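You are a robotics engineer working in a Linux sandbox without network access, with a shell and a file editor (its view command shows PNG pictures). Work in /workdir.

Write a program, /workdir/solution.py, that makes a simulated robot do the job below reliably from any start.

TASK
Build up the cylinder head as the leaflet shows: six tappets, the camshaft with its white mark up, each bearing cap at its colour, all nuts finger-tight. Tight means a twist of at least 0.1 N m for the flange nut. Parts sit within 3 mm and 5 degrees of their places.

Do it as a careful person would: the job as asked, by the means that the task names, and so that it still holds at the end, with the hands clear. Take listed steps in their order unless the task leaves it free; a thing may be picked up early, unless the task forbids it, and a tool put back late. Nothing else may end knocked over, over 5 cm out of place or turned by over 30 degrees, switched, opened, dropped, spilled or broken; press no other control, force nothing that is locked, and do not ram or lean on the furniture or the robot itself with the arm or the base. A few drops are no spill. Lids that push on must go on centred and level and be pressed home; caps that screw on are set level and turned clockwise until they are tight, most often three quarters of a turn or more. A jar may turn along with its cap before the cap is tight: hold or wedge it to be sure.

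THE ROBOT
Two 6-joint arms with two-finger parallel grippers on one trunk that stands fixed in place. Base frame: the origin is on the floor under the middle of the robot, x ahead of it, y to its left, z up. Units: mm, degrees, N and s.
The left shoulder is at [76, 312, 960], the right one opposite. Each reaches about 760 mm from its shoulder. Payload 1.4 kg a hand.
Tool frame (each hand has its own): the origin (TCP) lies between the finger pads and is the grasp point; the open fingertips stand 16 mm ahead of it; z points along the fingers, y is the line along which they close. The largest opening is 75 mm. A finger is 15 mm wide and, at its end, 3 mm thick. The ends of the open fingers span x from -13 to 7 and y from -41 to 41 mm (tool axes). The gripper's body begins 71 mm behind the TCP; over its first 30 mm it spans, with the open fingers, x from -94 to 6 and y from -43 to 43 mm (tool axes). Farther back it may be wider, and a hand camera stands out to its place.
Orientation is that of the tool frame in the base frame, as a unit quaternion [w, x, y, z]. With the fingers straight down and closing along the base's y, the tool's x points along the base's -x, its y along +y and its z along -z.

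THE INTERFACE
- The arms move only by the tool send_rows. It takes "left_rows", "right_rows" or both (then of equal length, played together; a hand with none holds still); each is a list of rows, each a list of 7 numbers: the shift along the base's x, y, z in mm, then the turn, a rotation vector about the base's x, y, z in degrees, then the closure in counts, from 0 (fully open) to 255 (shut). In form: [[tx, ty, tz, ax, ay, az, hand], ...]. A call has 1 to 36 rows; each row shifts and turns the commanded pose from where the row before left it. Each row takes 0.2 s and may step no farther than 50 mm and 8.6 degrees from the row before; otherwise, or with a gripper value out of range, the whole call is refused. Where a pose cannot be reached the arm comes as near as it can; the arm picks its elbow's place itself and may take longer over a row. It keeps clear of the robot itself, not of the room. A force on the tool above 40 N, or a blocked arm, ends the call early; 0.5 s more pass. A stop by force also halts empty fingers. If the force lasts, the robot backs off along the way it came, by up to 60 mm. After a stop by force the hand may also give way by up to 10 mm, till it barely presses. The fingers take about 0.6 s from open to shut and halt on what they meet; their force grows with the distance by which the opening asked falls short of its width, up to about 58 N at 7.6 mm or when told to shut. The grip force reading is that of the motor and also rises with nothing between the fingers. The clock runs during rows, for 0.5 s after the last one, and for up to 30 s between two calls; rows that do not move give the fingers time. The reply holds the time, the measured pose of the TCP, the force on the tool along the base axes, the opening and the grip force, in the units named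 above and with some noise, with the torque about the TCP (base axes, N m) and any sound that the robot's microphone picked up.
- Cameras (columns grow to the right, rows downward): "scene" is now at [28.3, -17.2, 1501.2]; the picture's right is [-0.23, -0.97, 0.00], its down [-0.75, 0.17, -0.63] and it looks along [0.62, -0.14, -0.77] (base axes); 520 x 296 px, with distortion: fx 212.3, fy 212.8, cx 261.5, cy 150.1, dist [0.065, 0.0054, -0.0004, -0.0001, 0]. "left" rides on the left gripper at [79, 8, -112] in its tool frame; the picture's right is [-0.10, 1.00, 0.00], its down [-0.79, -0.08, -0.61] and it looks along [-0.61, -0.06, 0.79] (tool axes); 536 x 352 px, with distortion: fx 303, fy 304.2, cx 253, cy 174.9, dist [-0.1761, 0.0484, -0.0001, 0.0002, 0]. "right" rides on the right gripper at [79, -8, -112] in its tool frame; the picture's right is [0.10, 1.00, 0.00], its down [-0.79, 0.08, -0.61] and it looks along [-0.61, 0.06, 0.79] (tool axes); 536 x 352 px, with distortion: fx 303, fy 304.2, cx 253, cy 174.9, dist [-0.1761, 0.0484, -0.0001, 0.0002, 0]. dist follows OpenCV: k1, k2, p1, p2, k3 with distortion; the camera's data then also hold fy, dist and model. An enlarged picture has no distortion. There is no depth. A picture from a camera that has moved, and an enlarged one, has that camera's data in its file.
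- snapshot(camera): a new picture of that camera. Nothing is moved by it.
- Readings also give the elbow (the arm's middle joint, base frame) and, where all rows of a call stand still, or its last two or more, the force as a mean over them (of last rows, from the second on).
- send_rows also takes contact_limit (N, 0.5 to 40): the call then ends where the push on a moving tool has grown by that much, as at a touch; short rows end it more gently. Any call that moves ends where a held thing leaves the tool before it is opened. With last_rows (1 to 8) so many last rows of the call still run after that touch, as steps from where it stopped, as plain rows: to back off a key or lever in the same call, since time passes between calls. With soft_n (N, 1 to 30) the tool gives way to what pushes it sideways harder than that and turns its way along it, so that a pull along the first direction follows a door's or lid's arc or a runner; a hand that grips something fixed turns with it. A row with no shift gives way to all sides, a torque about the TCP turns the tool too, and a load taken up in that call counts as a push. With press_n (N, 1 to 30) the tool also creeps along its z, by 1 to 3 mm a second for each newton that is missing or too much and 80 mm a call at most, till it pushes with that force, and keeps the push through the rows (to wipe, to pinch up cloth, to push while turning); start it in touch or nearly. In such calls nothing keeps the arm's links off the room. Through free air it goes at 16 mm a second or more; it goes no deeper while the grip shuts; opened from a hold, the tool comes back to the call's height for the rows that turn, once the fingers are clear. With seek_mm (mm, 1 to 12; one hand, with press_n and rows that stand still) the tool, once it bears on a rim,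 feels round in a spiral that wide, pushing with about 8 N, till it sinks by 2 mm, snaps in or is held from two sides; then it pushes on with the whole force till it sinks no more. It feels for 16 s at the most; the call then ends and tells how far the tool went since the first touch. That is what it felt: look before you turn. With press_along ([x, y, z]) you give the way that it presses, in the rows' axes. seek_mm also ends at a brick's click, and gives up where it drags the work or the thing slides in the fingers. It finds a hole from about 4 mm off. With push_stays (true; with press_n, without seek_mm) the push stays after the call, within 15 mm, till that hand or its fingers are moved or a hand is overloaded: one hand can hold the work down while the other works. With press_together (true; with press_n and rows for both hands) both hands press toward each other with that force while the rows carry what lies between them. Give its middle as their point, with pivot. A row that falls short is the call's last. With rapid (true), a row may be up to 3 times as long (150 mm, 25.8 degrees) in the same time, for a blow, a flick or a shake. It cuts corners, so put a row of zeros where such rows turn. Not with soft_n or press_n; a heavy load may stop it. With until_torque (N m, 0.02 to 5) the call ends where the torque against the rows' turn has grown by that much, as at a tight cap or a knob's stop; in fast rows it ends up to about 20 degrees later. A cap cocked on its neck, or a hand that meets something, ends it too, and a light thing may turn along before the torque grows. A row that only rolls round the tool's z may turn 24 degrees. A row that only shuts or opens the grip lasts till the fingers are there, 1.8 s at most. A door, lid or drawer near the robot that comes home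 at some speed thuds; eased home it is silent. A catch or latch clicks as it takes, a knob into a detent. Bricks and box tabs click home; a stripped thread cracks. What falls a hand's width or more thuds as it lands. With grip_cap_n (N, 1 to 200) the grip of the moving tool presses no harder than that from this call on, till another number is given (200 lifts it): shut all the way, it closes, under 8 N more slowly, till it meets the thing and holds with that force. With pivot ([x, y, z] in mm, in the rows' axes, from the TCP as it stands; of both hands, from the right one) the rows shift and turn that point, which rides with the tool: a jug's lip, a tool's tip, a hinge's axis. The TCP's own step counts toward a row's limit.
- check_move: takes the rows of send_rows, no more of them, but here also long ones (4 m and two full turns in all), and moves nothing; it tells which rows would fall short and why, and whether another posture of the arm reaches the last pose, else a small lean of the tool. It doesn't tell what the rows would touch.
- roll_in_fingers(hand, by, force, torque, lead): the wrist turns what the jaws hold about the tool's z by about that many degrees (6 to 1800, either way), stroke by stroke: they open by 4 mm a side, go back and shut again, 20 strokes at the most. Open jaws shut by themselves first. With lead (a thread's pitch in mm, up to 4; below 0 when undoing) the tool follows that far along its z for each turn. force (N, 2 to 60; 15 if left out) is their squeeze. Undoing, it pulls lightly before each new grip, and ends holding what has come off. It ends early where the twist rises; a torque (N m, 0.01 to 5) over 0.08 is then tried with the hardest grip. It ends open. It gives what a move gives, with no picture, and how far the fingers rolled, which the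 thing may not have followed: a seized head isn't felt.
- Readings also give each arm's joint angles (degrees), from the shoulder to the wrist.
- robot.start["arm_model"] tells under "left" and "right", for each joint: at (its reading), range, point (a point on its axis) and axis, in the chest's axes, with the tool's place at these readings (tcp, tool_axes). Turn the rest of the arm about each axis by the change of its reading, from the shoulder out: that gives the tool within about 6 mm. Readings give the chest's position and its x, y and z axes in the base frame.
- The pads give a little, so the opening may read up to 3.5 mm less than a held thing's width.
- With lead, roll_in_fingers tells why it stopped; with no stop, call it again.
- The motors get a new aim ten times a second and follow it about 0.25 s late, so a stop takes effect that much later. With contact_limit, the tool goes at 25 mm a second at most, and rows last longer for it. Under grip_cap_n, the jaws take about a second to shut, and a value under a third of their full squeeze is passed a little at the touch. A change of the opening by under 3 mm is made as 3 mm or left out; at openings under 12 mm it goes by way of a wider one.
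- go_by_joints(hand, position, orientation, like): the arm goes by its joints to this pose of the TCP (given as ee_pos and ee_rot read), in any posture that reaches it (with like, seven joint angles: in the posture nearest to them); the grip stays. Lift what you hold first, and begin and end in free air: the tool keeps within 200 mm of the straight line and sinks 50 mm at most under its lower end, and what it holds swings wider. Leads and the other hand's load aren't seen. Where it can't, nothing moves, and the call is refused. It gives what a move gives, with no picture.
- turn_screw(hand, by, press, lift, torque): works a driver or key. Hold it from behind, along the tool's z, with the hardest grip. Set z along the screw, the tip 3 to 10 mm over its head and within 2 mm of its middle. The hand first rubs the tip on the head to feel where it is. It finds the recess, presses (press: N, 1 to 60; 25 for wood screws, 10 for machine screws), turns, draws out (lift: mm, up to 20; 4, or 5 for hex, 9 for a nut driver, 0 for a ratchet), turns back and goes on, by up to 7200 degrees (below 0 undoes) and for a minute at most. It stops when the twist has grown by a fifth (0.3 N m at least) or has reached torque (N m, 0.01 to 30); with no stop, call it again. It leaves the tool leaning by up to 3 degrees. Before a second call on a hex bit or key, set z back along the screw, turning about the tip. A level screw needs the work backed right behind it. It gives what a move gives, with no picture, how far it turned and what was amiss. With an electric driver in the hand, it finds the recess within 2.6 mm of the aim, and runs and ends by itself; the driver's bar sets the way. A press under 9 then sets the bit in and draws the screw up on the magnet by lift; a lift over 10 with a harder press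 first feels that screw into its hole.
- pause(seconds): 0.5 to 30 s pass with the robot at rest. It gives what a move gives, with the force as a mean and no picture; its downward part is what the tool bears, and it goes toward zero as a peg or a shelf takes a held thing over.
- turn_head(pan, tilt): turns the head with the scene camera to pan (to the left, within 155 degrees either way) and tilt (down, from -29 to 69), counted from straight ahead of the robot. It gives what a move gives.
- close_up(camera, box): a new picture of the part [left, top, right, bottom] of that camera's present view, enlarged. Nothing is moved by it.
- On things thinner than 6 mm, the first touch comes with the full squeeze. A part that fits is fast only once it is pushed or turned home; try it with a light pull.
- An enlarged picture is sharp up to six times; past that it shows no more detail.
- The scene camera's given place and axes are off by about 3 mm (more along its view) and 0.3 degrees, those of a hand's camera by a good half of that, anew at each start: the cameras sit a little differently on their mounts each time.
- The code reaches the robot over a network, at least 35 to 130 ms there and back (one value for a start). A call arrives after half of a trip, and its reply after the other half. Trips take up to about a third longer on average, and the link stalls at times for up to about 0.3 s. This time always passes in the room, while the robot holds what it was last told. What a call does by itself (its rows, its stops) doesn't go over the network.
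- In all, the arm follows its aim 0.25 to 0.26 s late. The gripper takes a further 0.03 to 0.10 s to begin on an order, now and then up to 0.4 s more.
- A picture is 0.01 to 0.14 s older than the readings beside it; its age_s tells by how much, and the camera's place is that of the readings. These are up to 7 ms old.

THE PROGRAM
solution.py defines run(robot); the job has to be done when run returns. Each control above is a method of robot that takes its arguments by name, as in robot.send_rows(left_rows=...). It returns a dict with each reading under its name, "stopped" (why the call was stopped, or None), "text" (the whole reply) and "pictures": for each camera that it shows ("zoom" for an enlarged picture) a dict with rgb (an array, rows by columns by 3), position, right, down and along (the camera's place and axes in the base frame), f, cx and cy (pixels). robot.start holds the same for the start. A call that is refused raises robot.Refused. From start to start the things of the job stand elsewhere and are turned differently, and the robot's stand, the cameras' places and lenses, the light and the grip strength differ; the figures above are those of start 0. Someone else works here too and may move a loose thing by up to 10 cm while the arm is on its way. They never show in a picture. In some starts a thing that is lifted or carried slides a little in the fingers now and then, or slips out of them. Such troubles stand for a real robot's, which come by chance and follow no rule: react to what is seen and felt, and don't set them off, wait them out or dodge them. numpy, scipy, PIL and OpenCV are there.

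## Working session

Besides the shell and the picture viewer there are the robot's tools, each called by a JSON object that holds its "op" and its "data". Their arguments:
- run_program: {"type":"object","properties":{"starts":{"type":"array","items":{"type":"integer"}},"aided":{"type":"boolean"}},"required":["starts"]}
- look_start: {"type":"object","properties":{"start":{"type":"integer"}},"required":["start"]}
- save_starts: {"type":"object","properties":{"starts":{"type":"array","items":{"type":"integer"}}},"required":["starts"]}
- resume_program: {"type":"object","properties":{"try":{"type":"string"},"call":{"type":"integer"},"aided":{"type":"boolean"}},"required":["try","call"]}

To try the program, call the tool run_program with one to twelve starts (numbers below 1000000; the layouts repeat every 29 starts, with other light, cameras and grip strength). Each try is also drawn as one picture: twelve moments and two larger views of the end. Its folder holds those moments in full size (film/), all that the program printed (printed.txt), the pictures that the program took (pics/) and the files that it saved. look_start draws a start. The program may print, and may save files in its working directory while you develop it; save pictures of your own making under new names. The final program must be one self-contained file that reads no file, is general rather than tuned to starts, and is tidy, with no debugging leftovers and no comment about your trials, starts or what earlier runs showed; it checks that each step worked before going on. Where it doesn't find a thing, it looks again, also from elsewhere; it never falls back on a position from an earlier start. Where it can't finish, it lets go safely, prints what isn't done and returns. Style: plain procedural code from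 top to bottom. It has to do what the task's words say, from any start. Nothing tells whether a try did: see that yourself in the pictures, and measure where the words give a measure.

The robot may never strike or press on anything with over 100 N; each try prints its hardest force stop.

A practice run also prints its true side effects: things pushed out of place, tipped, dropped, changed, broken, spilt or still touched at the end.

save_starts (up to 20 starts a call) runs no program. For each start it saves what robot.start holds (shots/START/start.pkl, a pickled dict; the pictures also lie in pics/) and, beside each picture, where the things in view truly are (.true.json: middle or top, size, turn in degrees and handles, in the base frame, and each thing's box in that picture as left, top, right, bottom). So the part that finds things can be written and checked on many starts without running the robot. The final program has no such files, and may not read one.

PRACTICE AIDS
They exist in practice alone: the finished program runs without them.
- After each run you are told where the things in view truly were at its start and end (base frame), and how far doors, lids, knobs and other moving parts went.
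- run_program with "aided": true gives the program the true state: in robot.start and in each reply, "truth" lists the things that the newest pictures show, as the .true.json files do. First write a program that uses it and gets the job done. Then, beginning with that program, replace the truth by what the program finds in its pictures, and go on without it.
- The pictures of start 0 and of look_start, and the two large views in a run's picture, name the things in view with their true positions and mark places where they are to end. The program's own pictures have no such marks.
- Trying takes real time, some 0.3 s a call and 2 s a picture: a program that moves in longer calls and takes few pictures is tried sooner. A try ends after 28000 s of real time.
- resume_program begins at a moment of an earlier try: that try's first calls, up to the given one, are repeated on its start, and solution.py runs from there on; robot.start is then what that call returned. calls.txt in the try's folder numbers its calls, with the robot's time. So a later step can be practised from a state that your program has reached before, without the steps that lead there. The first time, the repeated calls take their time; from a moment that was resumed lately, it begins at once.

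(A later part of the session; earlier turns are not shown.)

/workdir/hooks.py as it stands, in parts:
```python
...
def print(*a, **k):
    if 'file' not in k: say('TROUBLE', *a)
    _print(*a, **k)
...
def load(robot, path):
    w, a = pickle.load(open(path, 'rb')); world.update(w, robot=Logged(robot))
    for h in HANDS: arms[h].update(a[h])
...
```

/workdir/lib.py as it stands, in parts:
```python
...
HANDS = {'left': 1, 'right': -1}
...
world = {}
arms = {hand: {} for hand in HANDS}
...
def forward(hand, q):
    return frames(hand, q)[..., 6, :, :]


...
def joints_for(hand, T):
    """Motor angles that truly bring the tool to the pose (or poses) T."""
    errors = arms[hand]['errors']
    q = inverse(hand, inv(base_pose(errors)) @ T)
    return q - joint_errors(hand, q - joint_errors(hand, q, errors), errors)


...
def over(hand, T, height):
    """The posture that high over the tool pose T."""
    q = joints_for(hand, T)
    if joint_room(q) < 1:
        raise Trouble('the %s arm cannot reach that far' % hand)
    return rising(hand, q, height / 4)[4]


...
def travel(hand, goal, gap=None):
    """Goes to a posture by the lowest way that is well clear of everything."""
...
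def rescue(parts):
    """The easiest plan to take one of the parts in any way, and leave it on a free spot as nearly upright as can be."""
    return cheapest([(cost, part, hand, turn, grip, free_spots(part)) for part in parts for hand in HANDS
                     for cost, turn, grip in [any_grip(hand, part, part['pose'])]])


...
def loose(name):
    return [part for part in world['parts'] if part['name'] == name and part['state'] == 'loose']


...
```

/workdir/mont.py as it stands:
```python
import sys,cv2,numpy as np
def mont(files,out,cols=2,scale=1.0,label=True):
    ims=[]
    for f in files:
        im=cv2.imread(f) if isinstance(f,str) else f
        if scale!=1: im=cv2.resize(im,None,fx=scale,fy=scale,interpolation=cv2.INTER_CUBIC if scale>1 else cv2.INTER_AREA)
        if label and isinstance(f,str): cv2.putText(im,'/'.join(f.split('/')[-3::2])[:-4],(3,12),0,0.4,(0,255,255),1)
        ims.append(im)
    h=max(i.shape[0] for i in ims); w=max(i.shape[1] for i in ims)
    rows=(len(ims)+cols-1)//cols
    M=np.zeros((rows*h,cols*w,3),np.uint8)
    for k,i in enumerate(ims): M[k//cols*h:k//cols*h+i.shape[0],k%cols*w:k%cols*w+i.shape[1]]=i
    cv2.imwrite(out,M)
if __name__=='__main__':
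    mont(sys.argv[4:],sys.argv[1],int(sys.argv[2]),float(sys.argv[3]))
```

{"op": "run_program", "data": {"starts": [148,151,160,167,145,146,164,156]}}

```text
start 148: the program ran to its end; ended at 3294 s after 1373 calls; force stops 0; side effects: none; picture: runs/041_start148/film.png
truly, at the start (base frame, mm): bucket tappet middle [519.0, 222.0, 752.0], turned -104.0 degrees; bucket tappet middle [607.0, 339.0, 752.0], turned 162.0 degrees; bucket tappet middle [399.0, 281.0, 752.0], turned -70.0 degrees; bucket tappet middle [656.0, 236.0, 752.0], turned 109.0 degrees; bucket tappet middle [780.0, 241.0, 752.0], turned -112.0 degrees; bucket tappet middle [431.0, 417.0, 752.0], turned 167.0 degrees; camshaft middle [408.0, -194.0, 775.0], turned -91.0 degrees; red-marked bearing cap middle [630.0, -237.0, 749.0], turned -131.0 degrees; yellow-marked bearing cap middle [540.0, -452.0, 749.0], turned 23.0 degrees; flange nut middle [478.0, 290.0, 745.0], turned -118.0 degrees; flange nut middle [358.0, 277.0, 745.0], turned -105.0 degrees; flange nut middle [311.0, 242.0, 745.0], turned -42.0 degrees; flange nut middle [413.0, 202.0, 745.0], turned 96.0 degrees; flange nut middle [550.0, 266.0, 745.0], turned 60.0 degrees; flange nut middle [290.0, 327.0, 745.0], turned -155.0 degrees; camshaft cradle middle [408.0, -208.0, 757.0], turned -91.0 degrees
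truly, at the end (base frame, mm): bucket tappet middle [525.0, 20.0, 828.0], turned 142.0 degrees; bucket tappet middle [525.0, 100.0, 828.0], turned 75.0 degrees; bucket tappet middle [525.0, -20.0, 828.0], turned -129.0 degrees; bucket tappet middle [525.0, -60.0, 828.0], turned 67.0 degrees; bucket tappet middle [525.0, -100.0, 828.0], turned -42.0 degrees; bucket tappet middle [525.0, 60.0, 828.0], turned 18.0 degrees; camshaft middle [525.0, 13.0, 855.0], turned -90.0 degrees; red-marked bearing cap middle [525.0, 80.0, 864.0], turned -89.0 degrees; yellow-marked bearing cap middle [525.0, 0.0, 864.0], turned 90.0 degrees; blue-marked bearing cap middle [525.0, -80.0, 864.0], turned -91.0 degrees; flange nut middle [501.0, 0.0, 879.0], turned 175.0 degrees; flange nut middle [501.0, 80.0, 879.0], turned 171.0 degrees; flange nut middle [549.0, -80.0, 879.0], turned -86.0 degrees; flange nut middle [549.0, 80.0, 879.0], turned 154.0 degrees; flange nut middle [549.0, 0.0, 879.0], turned 20.0 degrees; flange nut middle [501.0, -80.0, 879.0], turned 103.0 degrees
At the nut: the right arm did not get there: out of reach
While clearing away: the right arm did not get there: out of reach
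The head is built up and all nuts are tight.

start 151: the program ran to its end; ended at 848 s after 611 calls; force stops 0; side effects: none; picture: runs/041_start151/film.png
truly, at the start (base frame, mm): bucket tappet middle [451.0, 193.0, 752.0], turned 149.0 degrees; bucket tappet middle [562.0, 229.0, 752.0], turned -88.0 degrees; bucket tappet middle [552.0, 310.0, 752.0], turned 32.0 degrees; bucket tappet middle [678.0, 215.0, 752.0], turned -63.0 degrees; bucket tappet middle [508.0, 209.0, 752.0], turned -64.0 degrees; bucket tappet middle [588.0, 380.0, 752.0], turned -109.0 degrees; camshaft middle [359.0, -151.0, 775.0], turned -95.0 degrees; red-marked bearing cap middle [515.0, -256.0, 749.0], turned 107.0 degrees; yellow-marked bearing cap middle [746.0, -396.0, 749.0], turned 127.0 degrees; blue-marked bearing cap middle [619.0, -226.0, 749.0], turned 126.0 degrees; flange nut middle [350.0, 167.0, 745.0], turned -79.0 degrees; flange nut middle [382.0, 205.0, 745.0], turned -88.0 degrees; flange nut middle [342.0, 218.0, 745.0], turned -37.0 degrees; flange nut middle [406.0, 65.0, 745.0], turned -103.0 degrees; flange nut middle [457.0, 242.0, 745.0], turned -28.0 degrees; flange nut middle [526.0, 354.0, 745.0], turned -153.0 degrees
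truly, at the end (base frame, mm): bucket tappet middle [575.0, -20.0, 828.0], turned 170.0 degrees; bucket tappet middle [575.0, -60.0, 828.0], turned -97.0 degrees; bucket tappet middle [575.0, 60.0, 828.0], turned 21.0 degrees; bucket tappet middle [575.0, -100.0, 828.0], turned -113.0 degrees; bucket tappet middle [575.0, 20.0, 828.0], turned -173.0 degrees; bucket tappet middle [575.0, 100.0, 828.0], turned 172.0 degrees; camshaft middle [575.0, 13.0, 855.0], turned -90.0 degrees; red-marked bearing cap middle [575.0, 80.0, 864.0], turned -91.0 degrees; yellow-marked bearing cap middle [747.0, -403.0, 749.0], turned 143.0 degrees; blue-marked bearing cap middle [619.0, -226.0, 749.0], turned 126.0 degrees; flange nut middle [350.0, 167.0, 745.0], turned -79.0 degrees; flange nut middle [382.0, 205.0, 745.0], turned -88.0 degrees; flange nut middle [342.0, 218.0, 745.0], turned -37.0 degrees; flange nut middle [406.0, 65.0, 745.0], turned -103.0 degrees; flange nut middle [457.0, 242.0, 745.0], turned -28.0 degrees; flange nut middle [526.0, 354.0, 745.0], turned -153.0 degrees
At the tappet: the tappet is not where it was
At the yellow cap: the fingers have missed the yellow cap
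At the yellow cap: the fingers have missed the yellow cap
At the yellow cap: the fingers have missed the yellow cap
At the yellow cap: the fingers have missed the yellow cap
At the yellow cap: the fingers have missed the yellow cap
At the yellow cap: no hand can bring the yellow cap to its place
At the yellow cap: no hand can bring the yellow cap to its place
At the yellow cap: no hand can bring the yellow cap to its place
At the yellow cap: no hand can bring the yellow cap to its place
At the yellow cap: no hand can bring the yellow cap to its place
At the yellow cap: no hand can bring the yellow cap to its place
At the yellow cap: no hand can bring the yellow cap to its place
At the yellow cap: no hand can bring the yellow cap to its place
At the yellow cap: no hand can bring the yellow cap to its place
At the yellow cap: no hand can bring the yellow cap to its place
At the yellow cap: no hand can bring the yellow cap to its place
Giving up: the yellow cap could not be fitted
Not done: the yellow cap at (0, 0) on the head
Not done: the blue cap at (0, -80) on the head
Not done: the nut at (24, 0) on the head
Not done: the nut at (-24, 0) on the head
Not done: the nut at (24, 80) on the head
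Not done: the nut at (-24, 80) on the head
Not done: the nut at (24, -80) on the head
Not done: the nut at (-24, -80) on the head

start 160: the program ran to its end; ended at 2854 s after 1350 calls; force stops 1, the hardest at 40 N; side effects: none; picture: runs/041_start160/film.png
truly, at the start (base frame, mm): bucket tappet middle [391.0, 153.0, 752.0], turned 29.0 degrees; bucket tappet middle [540.0, 218.0, 752.0], turned 93.0 degrees; bucket tappet middle [358.0, 374.0, 752.0], turned -136.0 degrees; bucket tappet middle [594.0, 204.0, 752.0], turned 43.0 degrees; bucket tappet middle [688.0, 273.0, 752.0], turned -14.0 degrees; bucket tappet middle [506.0, 296.0, 752.0], turned 178.0 degrees; camshaft middle [393.0, -293.0, 775.0], turned -99.0 degrees; red-marked bearing cap middle [758.0, -303.0, 749.0], turned -131.0 degrees; yellow-marked bearing cap middle [608.0, -359.0, 749.0], turned -103.0 degrees; blue-marked bearing cap middle [505.0, -302.0, 749.0], turned -128.0 degrees; flange nut middle [386.0, 257.0, 745.0], turned -154.0 degrees; flange nut middle [359.0, 316.0, 745.0], turned 91.0 degrees; flange nut middle [457.0, 385.0, 745.0], turned -73.0 degrees; flange nut middle [393.0, 66.0, 745.0], turned 143.0 degrees; flange nut middle [452.0, 184.0, 745.0], turned -173.0 degrees; flange nut middle [546.0, 337.0, 745.0], turned 92.0 degrees
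truly, at the end (base frame, mm): bucket tappet middle [575.0, 10.0, 828.0], turned 30.0 degrees; bucket tappet middle [575.0, 50.0, 828.0], turned 27.0 degrees; bucket tappet middle [575.0, -150.0, 828.0], turned -6.0 degrees; bucket tappet middle [575.0, -30.0, 828.0], turned 60.0 degrees; bucket tappet middle [575.0, -110.0, 828.0], turned -63.0 degrees; bucket tappet middle [575.0, -70.0, 828.0], turned -172.0 degrees; camshaft middle [575.0, -37.0, 855.0], turned -90.0 degrees; red-marked bearing cap middle [575.0, 30.0, 864.0], turned -89.0 degrees; yellow-marked bearing cap middle [575.0, -50.0, 864.0], turned -90.0 degrees; blue-marked bearing cap middle [575.0, -130.0, 864.0], turned -90.0 degrees; flange nut middle [599.0, -130.0, 879.0], turned 168.0 degrees; flange nut middle [551.0, -130.0, 879.0], turned 133.0 degrees; flange nut middle [551.0, 30.0, 879.0], turned 170.0 degrees; flange nut middle [599.0, -50.0, 879.0], turned 110.0 degrees; flange nut middle [551.0, -50.0, 879.0], turned -178.0 degrees; flange nut middle [599.0, 30.0, 879.0], turned 79.0 degrees
At the tappet: the tappet is not where it was
At the tappet: the left arm did not get there: stopped in row 4 (left hand): the force on the tool passed its limit at 40 N (the readings are from after the stop); the commanded pose is now the measured one
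The head is built up and all nuts are tight.

start 167: the program ran to its end; ended at 1533 s after 966 calls; force stops 0; side effects: none; picture: runs/041_start167/film.png
truly, at the start (base frame, mm): bucket tappet middle [451.0, 192.0, 752.0], turned 42.0 degrees; bucket tappet middle [436.0, 249.0, 752.0], turned -58.0 degrees; bucket tappet middle [466.0, 326.0, 752.0], turned -142.0 degrees; bucket tappet middle [545.0, 206.0, 752.0], turned 158.0 degrees; bucket tappet middle [549.0, 270.0, 752.0], turned -77.0 degrees; bucket tappet middle [593.0, 354.0, 752.0], turned -56.0 degrees; camshaft middle [360.0, -175.0, 775.0], turned -99.0 degrees; red-marked bearing cap middle [610.0, -351.0, 749.0], turned -35.0 degrees; yellow-marked bearing cap middle [503.0, -317.0, 749.0], turned -4.0 degrees; blue-marked bearing cap middle [726.0, -231.0, 749.0], turned 20.0 degrees; flange nut middle [324.0, 144.0, 745.0], turned -29.0 degrees; flange nut middle [320.0, 255.0, 745.0], turned 154.0 degrees; flange nut middle [339.0, 327.0, 745.0], turned -6.0 degrees; flange nut middle [298.0, 37.0, 745.0], turned -62.0 degrees; flange nut middle [496.0, 244.0, 745.0], turned 45.0 degrees; flange nut middle [338.0, 215.0, 745.0], turned -7.0 degrees
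truly, at the end (base frame, mm): bucket tappet middle [525.0, -20.0, 828.0], turned 71.0 degrees; bucket tappet middle [525.0, -60.0, 828.0], turned -159.0 degrees; bucket tappet middle [525.0, 60.0, 828.0], turned 105.0 degrees; bucket tappet middle [525.0, -100.0, 828.0], turned -101.0 degrees; bucket tappet middle [525.0, 20.0, 828.0], turned -139.0 degrees; bucket tappet middle [525.0, 100.0, 828.0], turned -135.0 degrees; camshaft middle [525.0, 13.0, 855.0], turned -90.0 degrees; red-marked bearing cap middle [525.0, 80.0, 864.0], turned -90.0 degrees; yellow-marked bearing cap middle [525.0, 0.0, 864.0], turned 91.0 degrees; blue-marked bearing cap middle [726.0, -231.0, 749.0], turned 20.0 degrees; flange nut middle [324.0, 144.0, 745.0], turned -29.0 degrees; flange nut middle [320.0, 255.0, 745.0], turned 154.0 degrees; flange nut middle [339.0, 327.0, 745.0], turned -6.0 degrees; flange nut middle [298.0, 37.0, 745.0], turned -62.0 degrees; flange nut middle [496.0, 244.0, 745.0], turned 45.0 degrees; flange nut middle [338.0, 215.0, 745.0], turned -7.0 degrees
At the blue cap: the right arm did not get there: stopped in row 17 (right hand): the arm was blocked; the commanded pose is now the measured one
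At the blue cap: the right arm did not get there: stopped in row 17 (right hand): the arm was blocked; the commanded pose is now the measured one
At the blue cap: the right arm did not get there: stopped in row 17 (right hand): the arm was blocked; the commanded pose is now the measured one
At the blue cap: no blue cap is to be found
At the blue cap: the right arm did not get there: stopped in row 17 (right hand): the arm was blocked; the commanded pose is now the measured one
At the blue cap: the right arm did not get there: stopped in row 17 (right hand): the arm was blocked; the commanded pose is now the measured one
At the blue cap: the right arm did not get there: stopped in row 17 (right hand): the arm was blocked; the commanded pose is now the measured one
At the blue cap: no blue cap is to be found
At the blue cap: the right arm did not get there: stopped in row 17 (right hand): the arm was blocked; the commanded pose is now the measured one
At the blue cap: the right arm did not get there: stopped in row 17 (right hand): the arm was blocked; the commanded pose is now the measured one
At the blue cap: the right arm did not get there: stopped in row 17 (right hand): the arm was blocked; the commanded pose is now the measured one
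At the blue cap: no blue cap is to be found
Giving up: the blue cap could not be fitted
Not done: the blue cap at (0, -80) on the head
Not done: the nut at (24, 0) on the head
Not done: the nut at (-24, 0) on the head
Not done: the nut at (24, 80) on the head
Not done: the nut at (-24, 80) on the head
Not done: the nut at (24, -80) on the head
Not done: the nut at (-24, -80) on the head

start 145: the program ran to its end; ended at 4431 s after 1926 calls; force stops 0; side effects: none; picture: runs/041_start145/film.png
truly, at the start (base frame, mm): bucket tappet middle [530.0, 177.0, 752.0], turned 26.0 degrees; bucket tappet middle [591.0, 195.0, 752.0], turned -96.0 degrees; bucket tappet middle [507.0, 381.0, 752.0], turned -110.0 degrees; bucket tappet middle [704.0, 173.0, 752.0], turned 15.0 degrees; bucket tappet middle [646.0, 196.0, 752.0], turned 131.0 degrees; bucket tappet middle [603.0, 290.0, 752.0], turned -96.0 degrees; camshaft middle [429.0, -342.0, 775.0], turned -94.0 degrees; red-marked bearing cap middle [542.0, -425.0, 749.0], turned 129.0 degrees; blue-marked bearing cap middle [561.0, -317.0, 749.0], turned 53.0 degrees; flange nut middle [492.0, 103.0, 745.0], turned -146.0 degrees; flange nut middle [402.0, 340.0, 745.0], turned 18.0 degrees; flange nut middle [461.0, 249.0, 745.0], turned 62.0 degrees; flange nut middle [398.0, 93.0, 745.0], turned 1.0 degrees; flange nut middle [435.0, 205.0, 745.0], turned 135.0 degrees; flange nut middle [486.0, 298.0, 745.0], turned 30.0 degrees; camshaft cradle middle [428.0, -356.0, 757.0], turned -94.0 degrees
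truly, at the end (base frame, mm): bucket tappet middle [625.0, -30.0, 828.0], turned 24.0 degrees; bucket tappet middle [625.0, -70.0, 828.0], turned -86.0 degrees; bucket tappet middle [625.0, -110.0, 828.0], turned -128.0 degrees; bucket tappet middle [625.0, -150.0, 828.0], turned 74.0 degrees; bucket tappet middle [625.0, 50.0, 828.0], turned 72.0 degrees; bucket tappet middle [625.0, 10.0, 828.0], turned -145.0 degrees; camshaft middle [625.0, -37.0, 855.0], turned -90.0 degrees; red-marked bearing cap middle [625.0, 30.0, 864.0], turned 91.0 degrees; yellow-marked bearing cap middle [625.0, -50.0, 864.0], turned -90.0 degrees; blue-marked bearing cap middle [625.0, -131.0, 864.0], turned 90.0 degrees; flange nut middle [601.0, -50.0, 879.0], turned 157.0 degrees; flange nut middle [601.0, -130.0, 879.0], turned 10.0 degrees; flange nut middle [649.0, -130.0, 879.0], turned 35.0 degrees; flange nut middle [649.0, -50.0, 879.0], turned -70.0 degrees; flange nut middle [601.0, 30.0, 879.0], turned 46.0 degrees; flange nut middle [649.0, 30.0, 879.0], turned -51.0 degrees
At the camshaft: the right arm did not get there: stopped in row 17 (right hand): the arm was blocked; the commanded pose is now the measured one
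At the nut: the left arm did not get there: out of reach
At the nut: the right arm did not get there: out of reach
The head is built up and all nuts are tight.

start 146: the program ran to its end; ended at 2949 s after 1272 calls; force stops 0; side effects: none; picture: runs/041_start146/film.png
truly, at the start (base frame, mm): bucket tappet middle [580.0, 221.0, 752.0], turned 171.0 degrees; bucket tappet middle [523.0, 144.0, 752.0], turned -100.0 degrees; bucket tappet middle [534.0, 369.0, 752.0], turned -115.0 degrees; bucket tappet middle [626.0, 116.0, 752.0], turned -29.0 degrees; bucket tappet middle [701.0, 177.0, 752.0], turned -173.0 degrees; bucket tappet middle [485.0, 318.0, 752.0], turned 17.0 degrees; camshaft middle [323.0, -332.0, 775.0], turned -84.0 degrees; red-marked bearing cap middle [478.0, -418.0, 749.0], turned -15.0 degrees; yellow-marked bearing cap middle [481.0, -542.0, 749.0], turned 49.0 degrees; blue-marked bearing cap middle [477.0, -339.0, 749.0], turned 51.0 degrees; flange nut middle [370.0, 16.0, 745.0], turned -92.0 degrees; flange nut middle [341.0, 181.0, 745.0], turned 140.0 degrees; flange nut middle [448.0, 267.0, 745.0], turned 91.0 degrees; flange nut middle [411.0, 76.0, 745.0], turned -6.0 degrees; flange nut middle [302.0, 53.0, 745.0], turned 49.0 degrees; flange nut middle [473.0, 215.0, 745.0], turned 116.0 degrees
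truly, at the end (base frame, mm): bucket tappet middle [525.0, 0.0, 828.0], turned 69.0 degrees; bucket tappet middle [525.0, -40.0, 828.0], turned -164.0 degrees; bucket tappet middle [525.0, -80.0, 828.0], turned 117.0 degrees; bucket tappet middle [525.0, -160.0, 828.0], turned -107.0 degrees; bucket tappet middle [525.0, -200.0, 828.0], turned -13.0 degrees; bucket tappet middle [525.0, -120.0, 828.0], turned 59.0 degrees; camshaft middle [525.0, -86.0, 855.0], turned -90.0 degrees; red-marked bearing cap middle [525.0, -20.0, 864.0], turned 91.0 degrees; yellow-marked bearing cap middle [525.0, -100.0, 864.0], turned 89.0 degrees; blue-marked bearing cap middle [525.0, -180.0, 864.0], turned 90.0 degrees; flange nut middle [549.0, -100.0, 879.0], turned -94.0 degrees; flange nut middle [501.0, -20.0, 879.0], turned 82.0 degrees; flange nut middle [501.0, -180.0, 879.0], turned 63.0 degrees; flange nut middle [549.0, -20.0, 879.0], turned -2.0 degrees; flange nut middle [501.0, -100.0, 879.0], turned 8.0 degrees; flange nut middle [549.0, -180.0, 879.0], turned 159.0 degrees
The head is built up and all nuts are tight.

start 164: the program ran to its end; ended at 3685 s after 1545 calls; force stops 0; side effects: none; picture: runs/041_start164/film.png
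truly, at the start (base frame, mm): bucket tappet middle [667.0, 122.0, 752.0], turned 91.0 degrees; bucket tappet middle [398.0, 323.0, 752.0], turned -7.0 degrees; bucket tappet middle [500.0, 282.0, 752.0], turned 87.0 degrees; bucket tappet middle [549.0, 246.0, 752.0], turned 39.0 degrees; bucket tappet middle [594.0, 192.0, 752.0], turned 155.0 degrees; bucket tappet middle [676.0, 277.0, 752.0], turned 92.0 degrees; camshaft middle [322.0, -293.0, 775.0], turned -88.0 degrees; red-marked bearing cap middle [476.0, -372.0, 749.0], turned 179.0 degrees; yellow-marked bearing cap middle [633.0, -425.0, 749.0], turned 157.0 degrees; blue-marked bearing cap middle [664.0, -228.0, 749.0], turned -179.0 degrees; flange nut middle [299.0, 0.0, 745.0], turned -2.0 degrees; flange nut middle [459.0, 227.0, 745.0], turned 162.0 degrees; flange nut middle [310.0, 186.0, 745.0], turned 78.0 degrees; flange nut middle [508.0, 187.0, 745.0], turned -110.0 degrees; flange nut middle [412.0, 110.0, 745.0], turned -117.0 degrees; flange nut middle [375.0, 217.0, 745.0], turned 102.0 degrees
truly, at the end (base frame, mm): bucket tappet middle [525.0, -110.0, 828.0], turned 81.0 degrees; bucket tappet middle [525.0, -70.0, 828.0], turned 42.0 degrees; bucket tappet middle [525.0, -30.0, 828.0], turned -40.0 degrees; bucket tappet middle [525.0, 10.0, 828.0], turned 27.0 degrees; bucket tappet middle [525.0, 50.0, 828.0], turned 85.0 degrees; bucket tappet middle [525.0, -150.0, 828.0], turned -177.0 degrees; camshaft middle [525.0, -37.0, 855.0], turned -90.0 degrees; red-marked bearing cap middle [525.0, 30.0, 864.0], turned -91.0 degrees; yellow-marked bearing cap middle [525.0, -50.0, 864.0], turned 90.0 degrees; blue-marked bearing cap middle [525.0, -130.0, 864.0], turned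 90.0 degrees; flange nut middle [549.0, -50.0, 879.0], turned -81.0 degrees; flange nut middle [501.0, 30.0, 879.0], turned 170.0 degrees; flange nut middle [501.0, -50.0, 879.0], turned 38.0 degrees; flange nut middle [549.0, 30.0, 879.0], turned -117.0 degrees; flange nut middle [549.0, -130.0, 879.0], turned -143.0 degrees; flange nut middle [501.0, -130.0, 879.0], turned 39.0 degrees
At the tappet: the tappet is not where it was
At the nut: the nut does not become tight
The head is built up and all nuts are tight.

start 156: the program ran to its end; ended at 2762 s after 1227 calls; force stops 0; side effects: none; picture: runs/041_start156/film.png
truly, at the start (base frame, mm): bucket tappet middle [357.0, 28.0, 752.0], turned -21.0 degrees; bucket tappet middle [405.0, 116.0, 752.0], turned 133.0 degrees; bucket tappet middle [508.0, 191.0, 752.0], turned 65.0 degrees; bucket tappet middle [679.0, 55.0, 752.0], turned -72.0 degrees; bucket tappet middle [541.0, 70.0, 752.0], turned -71.0 degrees; bucket tappet middle [552.0, 137.0, 752.0], turned -103.0 degrees; camshaft middle [293.0, -378.0, 775.0], turned -98.0 degrees; red-marked bearing cap middle [400.0, -366.0, 749.0], turned -99.0 degrees; yellow-marked bearing cap middle [447.0, -464.0, 749.0], turned -25.0 degrees; blue-marked bearing cap middle [593.0, -405.0, 749.0], turned -148.0 degrees; flange nut middle [365.0, -66.0, 745.0], turned 96.0 degrees; flange nut middle [260.0, 49.0, 745.0], turned 146.0 degrees; flange nut middle [376.0, 234.0, 745.0], turned -14.0 degrees; flange nut middle [274.0, -90.0, 745.0], turned 175.0 degrees; flange nut middle [408.0, 173.0, 745.0], turned -31.0 degrees; flange nut middle [329.0, 122.0, 745.0], turned 55.0 degrees
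truly, at the end (base frame, mm): bucket tappet middle [475.0, -90.0, 828.0], turned 129.0 degrees; bucket tappet middle [475.0, -170.0, 828.0], turned 162.0 degrees; bucket tappet middle [475.0, -50.0, 828.0], turned 13.0 degrees; bucket tappet middle [475.0, -250.0, 828.0], turned 40.0 degrees; bucket tappet middle [475.0, -210.0, 828.0], turned 50.0 degrees; bucket tappet middle [475.0, -130.0, 828.0], turned -102.0 degrees; camshaft middle [475.0, -137.0, 855.0], turned -90.0 degrees; red-marked bearing cap middle [475.0, -70.0, 864.0], turned -90.0 degrees; yellow-marked bearing cap middle [475.0, -150.0, 864.0], turned -90.0 degrees; blue-marked bearing cap middle [475.0, -230.0, 864.0], turned -90.0 degrees; flange nut middle [451.0, -70.0, 879.0], turned 114.0 degrees; flange nut middle [499.0, -150.0, 879.0], turned 74.0 degrees; flange nut middle [451.0, -230.0, 879.0], turned -51.0 degrees; flange nut middle [451.0, -150.0, 879.0], turned 77.0 degrees; flange nut middle [499.0, -230.0, 879.0], turned -81.0 degrees; flange nut middle [499.0, -70.0, 879.0], turned 24.0 degrees
At the tappet: the tappet has slipped out
At the tappet: the tappet has slipped out
At the red cap: the red cap is not where it was
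The head is built up and all nuts are tight.
```

```bash
cd /workdir; cat lg.py | head -20; grep -n "STEP\|TROUBLE\|route" runs/041_start167/say.txt | sed -n '18,40p' | cut -c1-190
```

```text
import sys,glob,re
run=glob.glob('runs/%s*'%sys.argv[1])[0]; a,b=int(sys.argv[2]),int(sys.argv[3]); calls=len(sys.argv)>4
for l in open(run+'/log.txt'):
    m=re.match(r'\[?(\d+)',l)
    if m and a<=int(m.group(1))<=b and 'close_up' not in l and (calls or l[0]=='['):
        print(re.sub(r'\s+',' ',l).replace('[ ','[').replace('send_rows ','').replace("'",'').replace(', ',' ').replace('look_at_',''))
362:[380] route ===== red cap [-168.    3.] -> [ 0. 80.] left az 0 tilt 30 via None cost 12
396:[421] STEP yellow cap (0, 0) 700.9
397:[422] route ===== yellow cap [ -23. -316.] -> [0. 0.] right az 86 tilt 20 via [-168.    0.] cost 25
419:[448] route ===== yellow cap [-168.    2.] -> [0. 0.] left az -90 tilt 38 via None cost 17
461:[493] STEP blue cap (0, -80) 846.3
462:[494] route ===== blue cap [ 201. -231.] -> [0. 0.] right az 4 tilt 55 via [-168.    0.] cost 32 RESCUE
463:[494] route ===== blue cap [ 201. -231.] -> [  0. -80.] right az 4 tilt 55 via [-168.    0.] cost 69
464:[495] TROUBLE At the blue cap: the right arm did not get there: stopped in row 17 (right hand): the arm was blocked; the commanded pose is now the measured one
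468:[509] route ===== blue cap [ 201. -231.] -> [0. 0.] right az 5 tilt 55 via [-168.    0.] cost 42 RESCUE
469:[509] route ===== blue cap [ 201. -231.] -> [  0. -80.] right az 5 tilt 55 via [-168.    0.] cost 79
470:[510] TROUBLE At the blue cap: the right arm did not get there: stopped in row 17 (right hand): the arm was blocked; the commanded pose is now the measured one
474:[524] route ===== blue cap [ 201. -231.] -> [0. 0.] right az 4 tilt 55 via [-168.    0.] cost 52 RESCUE
475:[524] route ===== blue cap [ 201. -231.] -> [  0. -80.] right az 4 tilt 55 via [-168.    0.] cost 89
476:[525] TROUBLE At the blue cap: the right arm did not get there: stopped in row 17 (right hand): the arm was blocked; the commanded pose is now the measured one
567:[644] TROUBLE At the blue cap: no blue cap is to be found
571:[658] route ===== blue cap [ 201. -231.] -> [0. 0.] right az 5 tilt 55 via [-168.    0.] cost 27 RESCUE
572:[658] route ===== blue cap [ 201. -231.] -> [  0. -80.] right az 5 tilt 55 via [-168.    0.] cost 65
573:[659] TROUBLE At the blue cap: the right arm did not get there: stopped in row 17 (right hand): the arm was blocked; the commanded pose is now the measured one
577:[673] route ===== blue cap [ 201. -231.] -> [0. 0.] right az 5 tilt 55 via [-168.    0.] cost 37 RESCUE
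578:[673] route ===== blue cap [ 201. -231.] -> [  0. -80.] right az 5 tilt 55 via [-168.    0.] cost 75
579:[674] TROUBLE At the blue cap: the right arm did not get there: stopped in row 17 (right hand): the arm was blocked; the commanded pose is now the measured one
583:[689] route ===== blue cap [ 201. -231.] -> [0. 0.] right az 5 tilt 55 via [-168.    0.] cost 47 RESCUE
584:[689] route ===== blue cap [ 201. -231.] -> [  0. -80.] right az 5 tilt 55 via [-168.    0.] cost 84
```

```bash
cd /workdir; awk '/STEP yellow/{f=1} f' runs/041_start151/say.txt | grep -v "nudge" | head -48 | cut -c1-200
```

```text
[417] STEP yellow cap (0, 0) 637.0
[418] route ===== yellow cap [ 171. -396.] -> [0. 0.] right az 1 tilt 55 via [-222.   -5.] cost 30 RESCUE
[418] route ===== yellow cap [ 171. -396.] -> [0. 0.] right az 1 tilt 55 via [-222.   -5.] cost 78
[422] lie_of cap 422 [ 171. -396.  -88.] 0.6 0
[422] look_at True 0.6 [ 170.15 -401.95  -81.09] lean 0
[424] look_at True 0.51 [ 171.92 -399.5   -81.41] lean 0
[428] settle 1.55 [ 140.59 -417.23  -67.01]
[429] set_fingers 23.9
[429] TROUBLE At the yellow cap: the fingers have missed the yellow cap
[430] set_fingers 38.0
[435] newly_at None
[442] recognise {'camshaft': [], 'cap': [[43, -226], [171, -398]], 'tappet': [], 'nut': [[-49, 354], [-118, 242], [-193, 205], [-169, 65], [-233, 218], [-225, 167]]} [ 167. -101.    9.]
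[442] route ===== yellow cap [ 171. -398.] -> [0. 0.] right az 6 tilt 55 via [-222.   -5.] cost 42 RESCUE
[442] route ===== yellow cap [ 171. -398.] -> [0. 0.] right az 6 tilt 55 via [-222.   -5.] cost 90
[446] lie_of cap 446 [ 171. -398.  -88.] 0.59 0
[446] look_at True 0.6 [ 170.78 -404.19  -81.04] lean 0
[448] look_at True 0.52 [ 171.96 -400.99  -81.26] lean 0
[452] settle 0.94 [ 143.27 -419.93  -67.5 ]
[453] set_fingers 23.9
[453] TROUBLE At the yellow cap: the fingers have missed the yellow cap
[454] set_fingers 38.0
[460] newly_at None
[467] recognise {'camshaft': [], 'cap': [[43, -226], [171, -398]], 'tappet': [], 'nut': [[-49, 354], [-118, 242], [-169, 65], [-193, 204], [-233, 218], [-225, 167]]} [ 167. -101.    9.]
[467] route ===== yellow cap [ 171. -398.] -> [0. 0.] right az 9 tilt 55 via [-222.   -5.] cost 54 RESCUE
[467] route ===== yellow cap [ 171. -398.] -> [0. 0.] right az 9 tilt 55 via [-222.   -5.] cost 102
[471] lie_of cap 471 [ 171. -398.  -88.] 0.58 0
[471] look_at True 0.58 [ 171.46 -404.8   -81.06] lean 0
[473] look_at True 0.55 [ 172.42 -401.74  -81.37] lean 0
[474] settle 0.41 [ 144.98 -422.78  -67.95]
[475] set_fingers 23.9
[475] TROUBLE At the yellow cap: the fingers have missed the yellow cap
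[476] set_fingers 38.0
[481] newly_at None
[488] recognise {'camshaft': [], 'cap': [[43, -226], [172, -400]], 'tappet': [], 'nut': [[-49, 354], [-118, 242], [-193, 205], [-169, 65], [-225, 167], [-233, 218]]} [ 167. -101.    9.]
[488] route ===== yellow cap [ 172. -400.] -> [0. 0.] right az 11 tilt 55 via [-222.   -5.] cost 72 RESCUE
[488] route ===== yellow cap [ 172. -400.] -> [0. 0.] right az 11 tilt 55 via [-222.   -5.] cost 120
[492] lie_of cap 492 [ 172. -400.  -88.] 0.55 0
[492] look_at True 0.55 [ 169.84 -406.86  -80.48] lean 0
[494] look_at True 0.52 [ 173.14 -403.33  -81.76] lean 0
[496] settle 0.94 [ 145.52 -425.65  -68.14]
[497] set_fingers 23.9
[497] TROUBLE At the yellow cap: the fingers have missed the yellow cap
[498] set_fingers 38.0
[504] newly_at None
[511] recognise {'camshaft': [], 'cap': [[43, -226], [172, -401]], 'tappet': [], 'nut': [[-49, 354], [-118, 242], [-169, 65], [-193, 204], [-233, 218], [-225, 167]]} [ 167. -101.    9.]
[511] route ===== yellow cap [ 172. -401.] -> [0. 0.] right az 15 tilt 55 via [-222.   -5.] cost 138 RESCUE
[511] route ===== yellow cap [ 172. -401.] -> [0. 0.] right az 15 tilt 55 via [-222.   -5.] cost 186
[514] lie_of cap 514 [ 172. -401.  -88.] 0.63 0
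```

```bash
cd /workdir; C=420 ./py lg.py 041_start167 486 499 c; grep -n "TROUBLE" runs/041_start145/say.txt | cut -c1-100; grep -n "TROUBLE" runs/041_start160/say.txt | cut -c1-100;  grep -n "TROUBLE" runs/041_start148/say.txt | cut -c1-100
```

```text
486 {left_rows: 6} t 835.7 ([521.9 -4.9 891.8] [3.8 -4.8 1.8] [0.0 0.13 0.0] 11.2 35.3 [38 42 0 73 29 112 33]) [] 
487 {left_rows: 6} t 837.8 ([522.4 -4.1 891.2] [-0.2 1.4 -0.6] [0.02 -0.03 0.0] 18.2 0.1 [38 42 0 74 29 112 33]) [] 
488 {left_rows: 5} t 839.4 ([519.8 -1.6 916.8] [-0.3 0.6 -2.6] [0.0 -0.04 0.01] 18.2 0.1 [38 41 0 69 36 112 33]) [] 
[488] let_go 
489 {left_rows: 1} t 840.2 ([521.2 -2.0 934.9] [0.5 0.4 -0.8] [-0.07 0.01 -0.03] 18.2 0.1 [38 41 0 65 39 112 33]) [] 
490 {left_rows: 19} t 844.7 ([227.5 498.1 1022.5] [2.4 1.9 1.7] [0.07 -0.02 0.03] 18.2 0.1 [-43 5 0 90 86 90 -43]) [] 
491 {left_rows: 1} t 845.5 ([227.7 497.9 1022.4] [2.3 1.6 1.1] [0.04 -0.03 0.01] 18.2 0.0 [-43 5 0 90 86 90 -43]) [] 
492 go_by_joints {hand: left position: [230.0 500.0 1020.0] like: [-43.063199613778956 5.095881924320244 0.0 90.15111536111877 84.75300271456098 90.0 -43.063199613778956] orientation: [3.964989296528032e-17 0.0 1.0 3.584193712702023e-17]} t 846.3 ([229.0 498.4 1022.1] [0.8 0.4 0.6] [-0.03 0.03 -0.06] 18.2 0.1 [-43 5 0 90 85 90 -43]) [] 
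[493] newly_at [-0.27 -0.12 27. -0.42 0.3 0.6 ] 
[493] STEP blue cap (0 -80) 846.3 
[494] route ===== blue cap [201. -231.] -> [0. 0.] right az 4 tilt 55 via [-168. 0.] cost 32 RESCUE 
[494] route ===== blue cap [201. -231.] -> [0. -80.] right az 4 tilt 55 via [-168. 0.] cost 69 
495 {right_rows: 17} t 852.8 ([739.9 -220.4 791.9] [6.6 0.8 0.4] [-0.02 0.02 0.01] 74.9 0.1 [7 77 0 37 15 92 1]) [stops so far: 1 stopped in row 17 (right hand): the arm was blocked; the commanded pose is now the measured one] 
[495] TROUBLE At the blue cap: the right arm did not get there: stopped in row 17 (right hand): the arm was blocked; the commanded pose is now the measured one 
496 {right_rows: 1} t 853.6 ([737.6 -220.5 787.8] [5.3 0.1 0.0] [0.0 0.0 0.01] 74.9 0.2 [7 77 0 37 15 92 1]) [stops so far: 1] 
[496] set_fingers 74.9 
497 {right_rows: 5} t 855.2 ([740.4 -221.6 838.5] [7.9 0.8 -1.7] [0.05 -0.07 0.02] 74.9 0.0 [7 74 0 32 23 92 0]) [stops so far: 1] 
498 {right_rows: 17} t 859.3 ([221.6 -496.1 1010.9] [1.2 1.2 -1.1] [-0.05 0.03 -0.03] 74.9 0.0 [-44 5 0 93 84 90 -44]) [stops so far: 1] 
499 {right_rows: 1} t 860.1 ([220.3 -494.8 1008.7] [0.5 1.7 -3.0] [-0.06 0.02 -0.03] 74.9 0.0 [-44 5 0 94 84 90 -44]) [stops so far: 1] 
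412:[443] TROUBLE At the camshaft: the right arm did not get there: stopped in row 17 (right hand): 
1105:[1273] TROUBLE At the nut: the left arm did not get there: out of reach
1630:[1878] TROUBLE At the nut: the right arm did not get there: out of reach
1669:[1926] TROUBLE The head is built up and all nuts are tight.
12:[41] TROUBLE At the tappet: the tappet is not where it was
31:[72] TROUBLE At the tappet: the left arm did not get there: stopped in row 4 (left hand): the for
1119:[1350] TROUBLE The head is built up and all nuts are tight.
556:[632] TROUBLE At the nut: the right arm did not get there: out of reach
557:[633] TROUBLE While clearing away: the right arm did not get there: out of reach
1188:[1373] TROUBLE The head is built up and all nuts are tight.
```

```bash
cd /workdir; grep -n "^495\b" runs/041_start167/calls.txt | cut -c1-1500; sed -n 495,497p runs/041_start167/calls.txt | cut -c1-600; C=420 ./py lg.py 041_start145 436 448 c
```

```text
495:495 852.8 s send_rows
495 852.8 s send_rows
496 853.6 s send_rows
497 855.2 s send_rows
436 {right_rows: 1} t 715.0 ([622.9 -1.8 932.5] [-2.5 -1.0 -7.0] [0.1 -0.01 0.07] 21.6 57.8 [28 50 0 57 28 76 -69]) [] 
[436] lead 67 [-0.26 -1.58 -3.57 -5.37 0.78 -1.08] 
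[438] load 0.48 [34.8 -0.07 -9.69] 
[438] sight right 18 0.54 [-1.4 3.4 4.2 0.3 -0.3 0.5] chi 30.0 q [28. 50. 57. 28. 76. -69.] 
[438] work 0.54 [0.21 9.71 84.74 1.77 -3.32 1.72] 
439 {right_rows: 11} t 718.3 ([627.0 -7.7 906.0] [0.0 0.4 -5.7] [0.08 0.06 0.0] 21.6 57.4 [27 53 0 56 28 76 -69]) [] 
[439] lead 67 [-0.06 -2.34 -2.21 -6.17 0.38 -1.24] 
[441] load 0.48 [34.4 -0.2 -9.67] 
[441] sight right 8 0.54 [1.4 -1.4 -0.4 -0.1 -0.1 -0.3] chi 23.2 q [27. 53. 56. 28. 76. -69.] 
[441] work 0.54 [3.58 3.97 58.57 0.8 -1.71 0.42] 
442 {right_rows: 17} t 722.8 ([627.0 -6.7 897.2] [-2.6 -2.5 -6.9] [0.03 0.04 0.02] 21.6 57.7 [27 54 0 56 27 76 -69]) [] 
[442] lead 71 [0.05 -2.51 -2.4 -6.26 0.24 -1.22] 
[442] nudge [0. 1.54 0. 0.41 0.72 0.63] [0. 0.92 -0.01 -0.42 0.52 0.3 ] 
443 {right_rows: 17} t 727.3 ([618.6 -10.0 880.1] [1.9 0.2 -1.8] [-0.08 -0.11 0.12] 21.6 58.1 [27 55 0 57 29 76 -68]) [stops so far: 1 stopped in row 17 (right hand): the arm was blocked; the commanded pose is now the measured one] 
[443] lead 92 [0.03 -3.76 -2.76 -7.52 0.53 -1.31] 
[443] TROUBLE At the camshaft: the right arm did not get there: stopped in row 17 (right hand): the arm was blocked; the commanded pose is now the measured one 
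444 {right_rows: 9} t 729.7 ([628.5 -5.6 920.9] [-0.7 -0.1 -6.7] [0.08 0.08 0.01] 21.6 58.6 [27 54 0 49 34 76 -69]) [stops so far: 1] 
[444] lead 59 [0.03 -3.44 -0.84 -4.21 0.16 -1.22] 
[444] landing [-194.4 -307.9 -51.04] lean 0 tilt 30 
445 {right_rows: 4} t 731.6 ([641.5 0.8 992.3] [-3.8 -1.5 -8.1] [0.12 -0.03 -0.01] 21.6 58.0 [27 56 0 33 43 76 -69]) [stops so far: 1] 
[445] lead 39 [0.05 -3.25 2.02 -5.04 0.14 -1.33] 
446 {right_rows: 19} t 736.0 ([438.7 -320.7 822.7] [-1.0 0.5 -7.8] [0.04 0.02 -0.07] 21.6 58.2 [-12 15 0 138 -3 56 -100]) [stops so far: 1] 
[446] lead 33 [-0.05 -0.58 -1.83 -2.93 -1.47 -2.49] 
447 {right_rows: 1} t 736.8 ([438.8 -320.7 822.8] [-0.9 -0.2 -7.2] [0.02 0.01 -0.04] 21.6 57.2 [-12 15 0 138 -3 56 -100]) [stops so far: 1] 
[447] lead 33 [-0.05 -0.57 -1.83 -2.93 -1.46 -2.39] 
```

```bash
cd /workdir; C=400 ./py lg.py 041_start160 56 80 c
```

```text
56 {left_rows: 15} t 60.5 ([583.5 201.5 797.6] [0.6 -1.3 1.8] [0.0 0.1 -0.07] 48.0 0.0 [11 42 0 101 -9 91 3]) [] 
57 {left_rows: 1} t 61.3 ([584.1 201.3 798.1] [-0.1 -0.6 2.2] [0.01 0.03 -0.05] 48.0 0.0 [11 42 0 101 -9 91 3]) [] 
58 {left_rows: 1} t 62.1 ([584.0 201.4 798.0] [-0.6 0.9 2.8] [0.02 0.06 -0.05] 48.0 0.2 [11 42 0 101 -9 91 3]) [] 
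[59] lie_of tappet 59 [19. 254. -88.] 0.62 180 
[59] look_at True 0.61 [20.03 256.18 -76.74] lean 0 
60 {left_rows: 6} t 64.6 ([586.3 204.0 772.9] [0.0 0.6 2.7] [0.0 0.1 -0.06] 48.0 0.0 [11 46 0 102 -14 92 4]) [] 
[61] look_at True 0.65 [19.66 254.33 -76.74] lean 1 
[61] settle 0.71 [12.17 255.87 -60.51] 
62 {left_rows: 1 grip_cap_n: 40} t 66.1 ([586.1 204.1 771.6] [-2.2 -0.3 1.8] [-0.01 0.05 -0.04] 24.6 39.7 [11 46 0 102 -15 92 4]) [] 
[62] set_fingers 24.6 
63 {left_rows: 5} t 67.7 ([588.2 203.3 800.9] [0.7 0.1 -2.4] [-0.01 -0.06 -0.01] 24.6 39.4 [11 42 0 101 -10 92 4]) [] 
[64] load 0.67 [13.63 -0.06 24.76] 
[64] pick [-7.81 0.16 27.16 -0.1 135.13 -0.24] 
[64] attitude_for az -70 sink 7 
65 {left_rows: 14} t 71.5 ([571.4 58.4 882.5] [-0.5 -0.5 0.0] [0.07 0.07 0.08] 24.6 39.7 [18 52 0 57 41 56 -36]) [] 
66 {left_rows: 1} t 72.3 ([571.8 58.2 882.5] [-0.5 1.2 0.7] [0.06 0.09 0.06] 24.6 39.5 [18 52 0 57 41 56 -36]) [] 
[67] load 0.71 [13.58 -0.05 24.88] 
[68] sight left 18 0.62 [0.9 -0.6 1. -0.2 -0.1 -0.1] chi 1.3 q [18. 52. 57. 41. 56. -36.] 
[68] work 0.62 [0.53 104.59 22.2 -0.7 5.14 0.05] 
69 {left_rows: 4} t 74.0 ([573.4 56.0 870.5] [6.6 -2.5 0.1] [0.1 0.04 0.05] 24.6 39.5 [18 52 0 60 37 55 -38]) [] 
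[70] load 0.64 [13.58 0.05 24.85] 
[71] sight left 8 0.57 [0. 0.1 -0.4 0.1 0. 0. ] chi 0.6 q [18. 52. 60. 37. 55. -38.] 
[71] work 0.57 [2.51 102.45 9.65 -1.06 3.61 0.01] 
72 {left_rows: 18} t 75.7 ([577.0 56.3 861.8] [4.5 -1.1 0.5] [0.04 0.01 -0.02] 24.6 39.8 [18 53 0 60 35 55 -38]) [stops so far: 1 the hardest at 40 N stopped in row 4 (left hand): the force on the tool passed its limit at 40 N (the readings are from after the stop); the commanded pose is now the measured one] 
[72] TROUBLE At the tappet: the left arm did not get there: stopped in row 4 (left hand): the force on the tool passed its limit at 40 N (the readings are from after the stop); the commanded pose is now the measured one 
73 {left_rows: 5} t 77.3 ([575.3 57.8 887.5] [0.0 -0.9 -2.1] [-0.02 -0.04 0.04] 24.6 39.5 [18 53 0 56 42 55 -38]) [stops so far: 1 the hardest at 40 N] 
[73] landing [-207.59 53.66 -88. ] lean 0 tilt 45 
74 {left_rows: 6} t 79.7 ([574.3 57.4 1019.8] [3.3 -0.1 -0.6] [-0.02 -0.08 -0.01] 24.6 39.0 [18 46 0 39 56 55 -38]) [stops so far: 1 the hardest at 40 N] 
75 {left_rows: 11} t 82.5 ([348.8 2.9 792.2] [0.6 0.3 1.0] [0.03 0.06 -0.1] 24.6 39.7 [52 26 0 130 -17 112 27]) [stops so far: 1 the hardest at 40 N] 
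76 {left_rows: 1} t 83.3 ([349.3 2.4 792.6] [0.0 -0.6 1.3] [0.09 0.1 -0.05] 24.6 40.0 [52 26 0 130 -17 112 27]) [stops so far: 1 the hardest at 40 N] 
77 {left_rows: 1} t 84.0 ([349.3 2.4 792.5] [0.0 0.4 2.8] [0.07 0.05 -0.04] 24.6 39.5 [52 26 0 130 -17 112 27]) [stops so far: 1 the hardest at 40 N] 
[78] load 0.71 [13.75 -0.03 24.69] 
79 {left_rows: 8} t 86.3 ([357.5 -1.7 774.6] [-3.4 3.4 3.7] [0.02 0.13 -0.04] 24.6 39.6 [52 31 0 131 -24 113 27]) [stops so far: 1 the hardest at 40 N] 
80 {left_rows: 6} t 88.3 ([357.2 -2.4 775.0] [0.3 -0.1 0.3] [0.06 0.04 -0.06] 47.6 0.0 [52 31 0 131 -24 113 27]) [stops so far: 1 the hardest at 40 N] 
```

```bash
cd /workdir; grep recognise runs/041_start167/say.txt | sed -n '1p;4p' | cut -c1-600 | sed 's/.*}//' ; grep -n "blocked" runs/041_start167/log.txt | grep send_rows | cut -c1-200 | head -4; cat > tmp/b1.py <<'EOF'
from dv import *
w,a=pickle.load(open('runs/041_start167/states/0493.pkl','rb')); world.update(w)
for h in HANDS: arms[h].update(a[h])
h='right'; print(arms[h]['errors'][:18], arms[h]['lead'])
c,p,h,turn,g,sp=rescue(loose('blue cap')); q=over(h,p['pose']@turn@g,30); print(q, forward(h,q)[:3,3], joints_for(h,p['pose']@turn@g))
def fake(**k): print(np.array(k['right_rows']).round(1)); raise SystemExit
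class R: send_rows=staticmethod(fake)
world['robot']=R
try: travel(h,q,75)
except SystemExit: print(arms[h]['aim'], forward(h,arms[h]['aim'])[:3,3])
EOF
./py tmp/b1.py
```

```text
 [206.  73.   4.]
 [206.  73.   4.]
958:495 send_rows {'right_rows': 17} t 852.8 ([739.9, -220.4, 791.9], [6.6, 0.8, 0.4], [-0.02, 0.02, 0.01], 74.9, 0.1, [7, 77, 0, 37, 15, 92, 1]) ['stops so far: 1', 'stopped in row 17 (right hand): t
979:510 send_rows {'right_rows': 17} t 871.2 ([730.8, -219.0, 767.2], [4.8, 0.8, -0.4], [0.0, -0.02, -0.01], 74.9, 0.1, [7, 80, 0, 33, 19, 92, 1]) ['stops so far: 2', 'stopped in row 17 (right hand): 
1000:525 send_rows {'right_rows': 17} t 889.6 ([734.3, -220.6, 773.7], [3.5, 0.6, -0.3], [0.0, 0.01, -0.01], 74.9, 0.0, [7, 80, 0, 34, 18, 92, 1]) ['stops so far: 3', 'stopped in row 17 (right hand): 
1231:659 send_rows {'right_rows': 17} t 1084.8 ([734.7, -218.0, 778.2], [4.2, 0.3, -1.0], [0.03, -0.02, -0.02], 74.9, 0.1, [8, 79, 0, 35, 18, 93, 1]) ['stops so far: 4', 'stopped in row 17 (right hand
[ -0.6    0.24  -1.85  -5.94  -1.43   0.09  -0.     0.03   0.12   0.21   0.47   0.5  -33.57  -0.36  -6.33  -0.24  -0.54  -0.17] [[-0.39 -1.16 -0.8  -0.92 -0.8  -0.81]
 [ 0.26  1.07  0.82  0.85  0.61  0.46]]
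[ 6.73 78.31 36.22 17.06 92.33  0.9 ] [ 732.84 -226.75  774.07] [ 6.74 81.9  35.81 13.88 92.34  0.91]
[[ 37.  -11.1  -9.4  -2.1  -2.2   0.3   0. ]
 [ 38.4  -7.4 -10.6  -1.9  -2.4   0.3   0. ]
 [ 39.4  -3.4 -11.8  -1.6  -2.6   0.4   0. ]
 [ 40.    0.6 -12.8  -1.4  -2.8   0.4   0. ]
 [ 40.1   4.8 -13.9  -1.1  -3.    0.4   0. ]
 [ 39.6   8.9 -14.8  -0.8  -3.1   0.4   0. ]
 [ 38.7  13.1 -15.6  -0.5  -3.2   0.5   0. ]
 [ 37.3  17.1 -16.4  -0.2  -3.3   0.5   0. ]
 [ 35.4  21.  -17.    0.1  -3.3   0.6   0. ]
 [ 33.   24.7 -17.6   0.4  -3.3   0.6   0. ]
 [ 30.2  28.1 -18.    0.7  -3.3   0.7   0. ]
 [ 27.   31.2 -18.3   1.1  -3.3   0.8   0. ]
 [ 23.4  33.9 -18.5   1.4  -3.3   0.8   0. ]
 [ 19.6  36.2 -18.6   1.7  -3.2   0.9   0. ]
 [ 15.4  38.1 -18.5   1.9  -3.1   1.    0. ]
 [ 11.   39.5 -18.3   2.2  -3.    1.1   0. ]
 [  0.    0.    0.   -0.    0.   -0.    0. ]]
[ 6.99 79.38 35.42 16.14 92.93  1.36] [ 735.49 -224.71  769.82]
```

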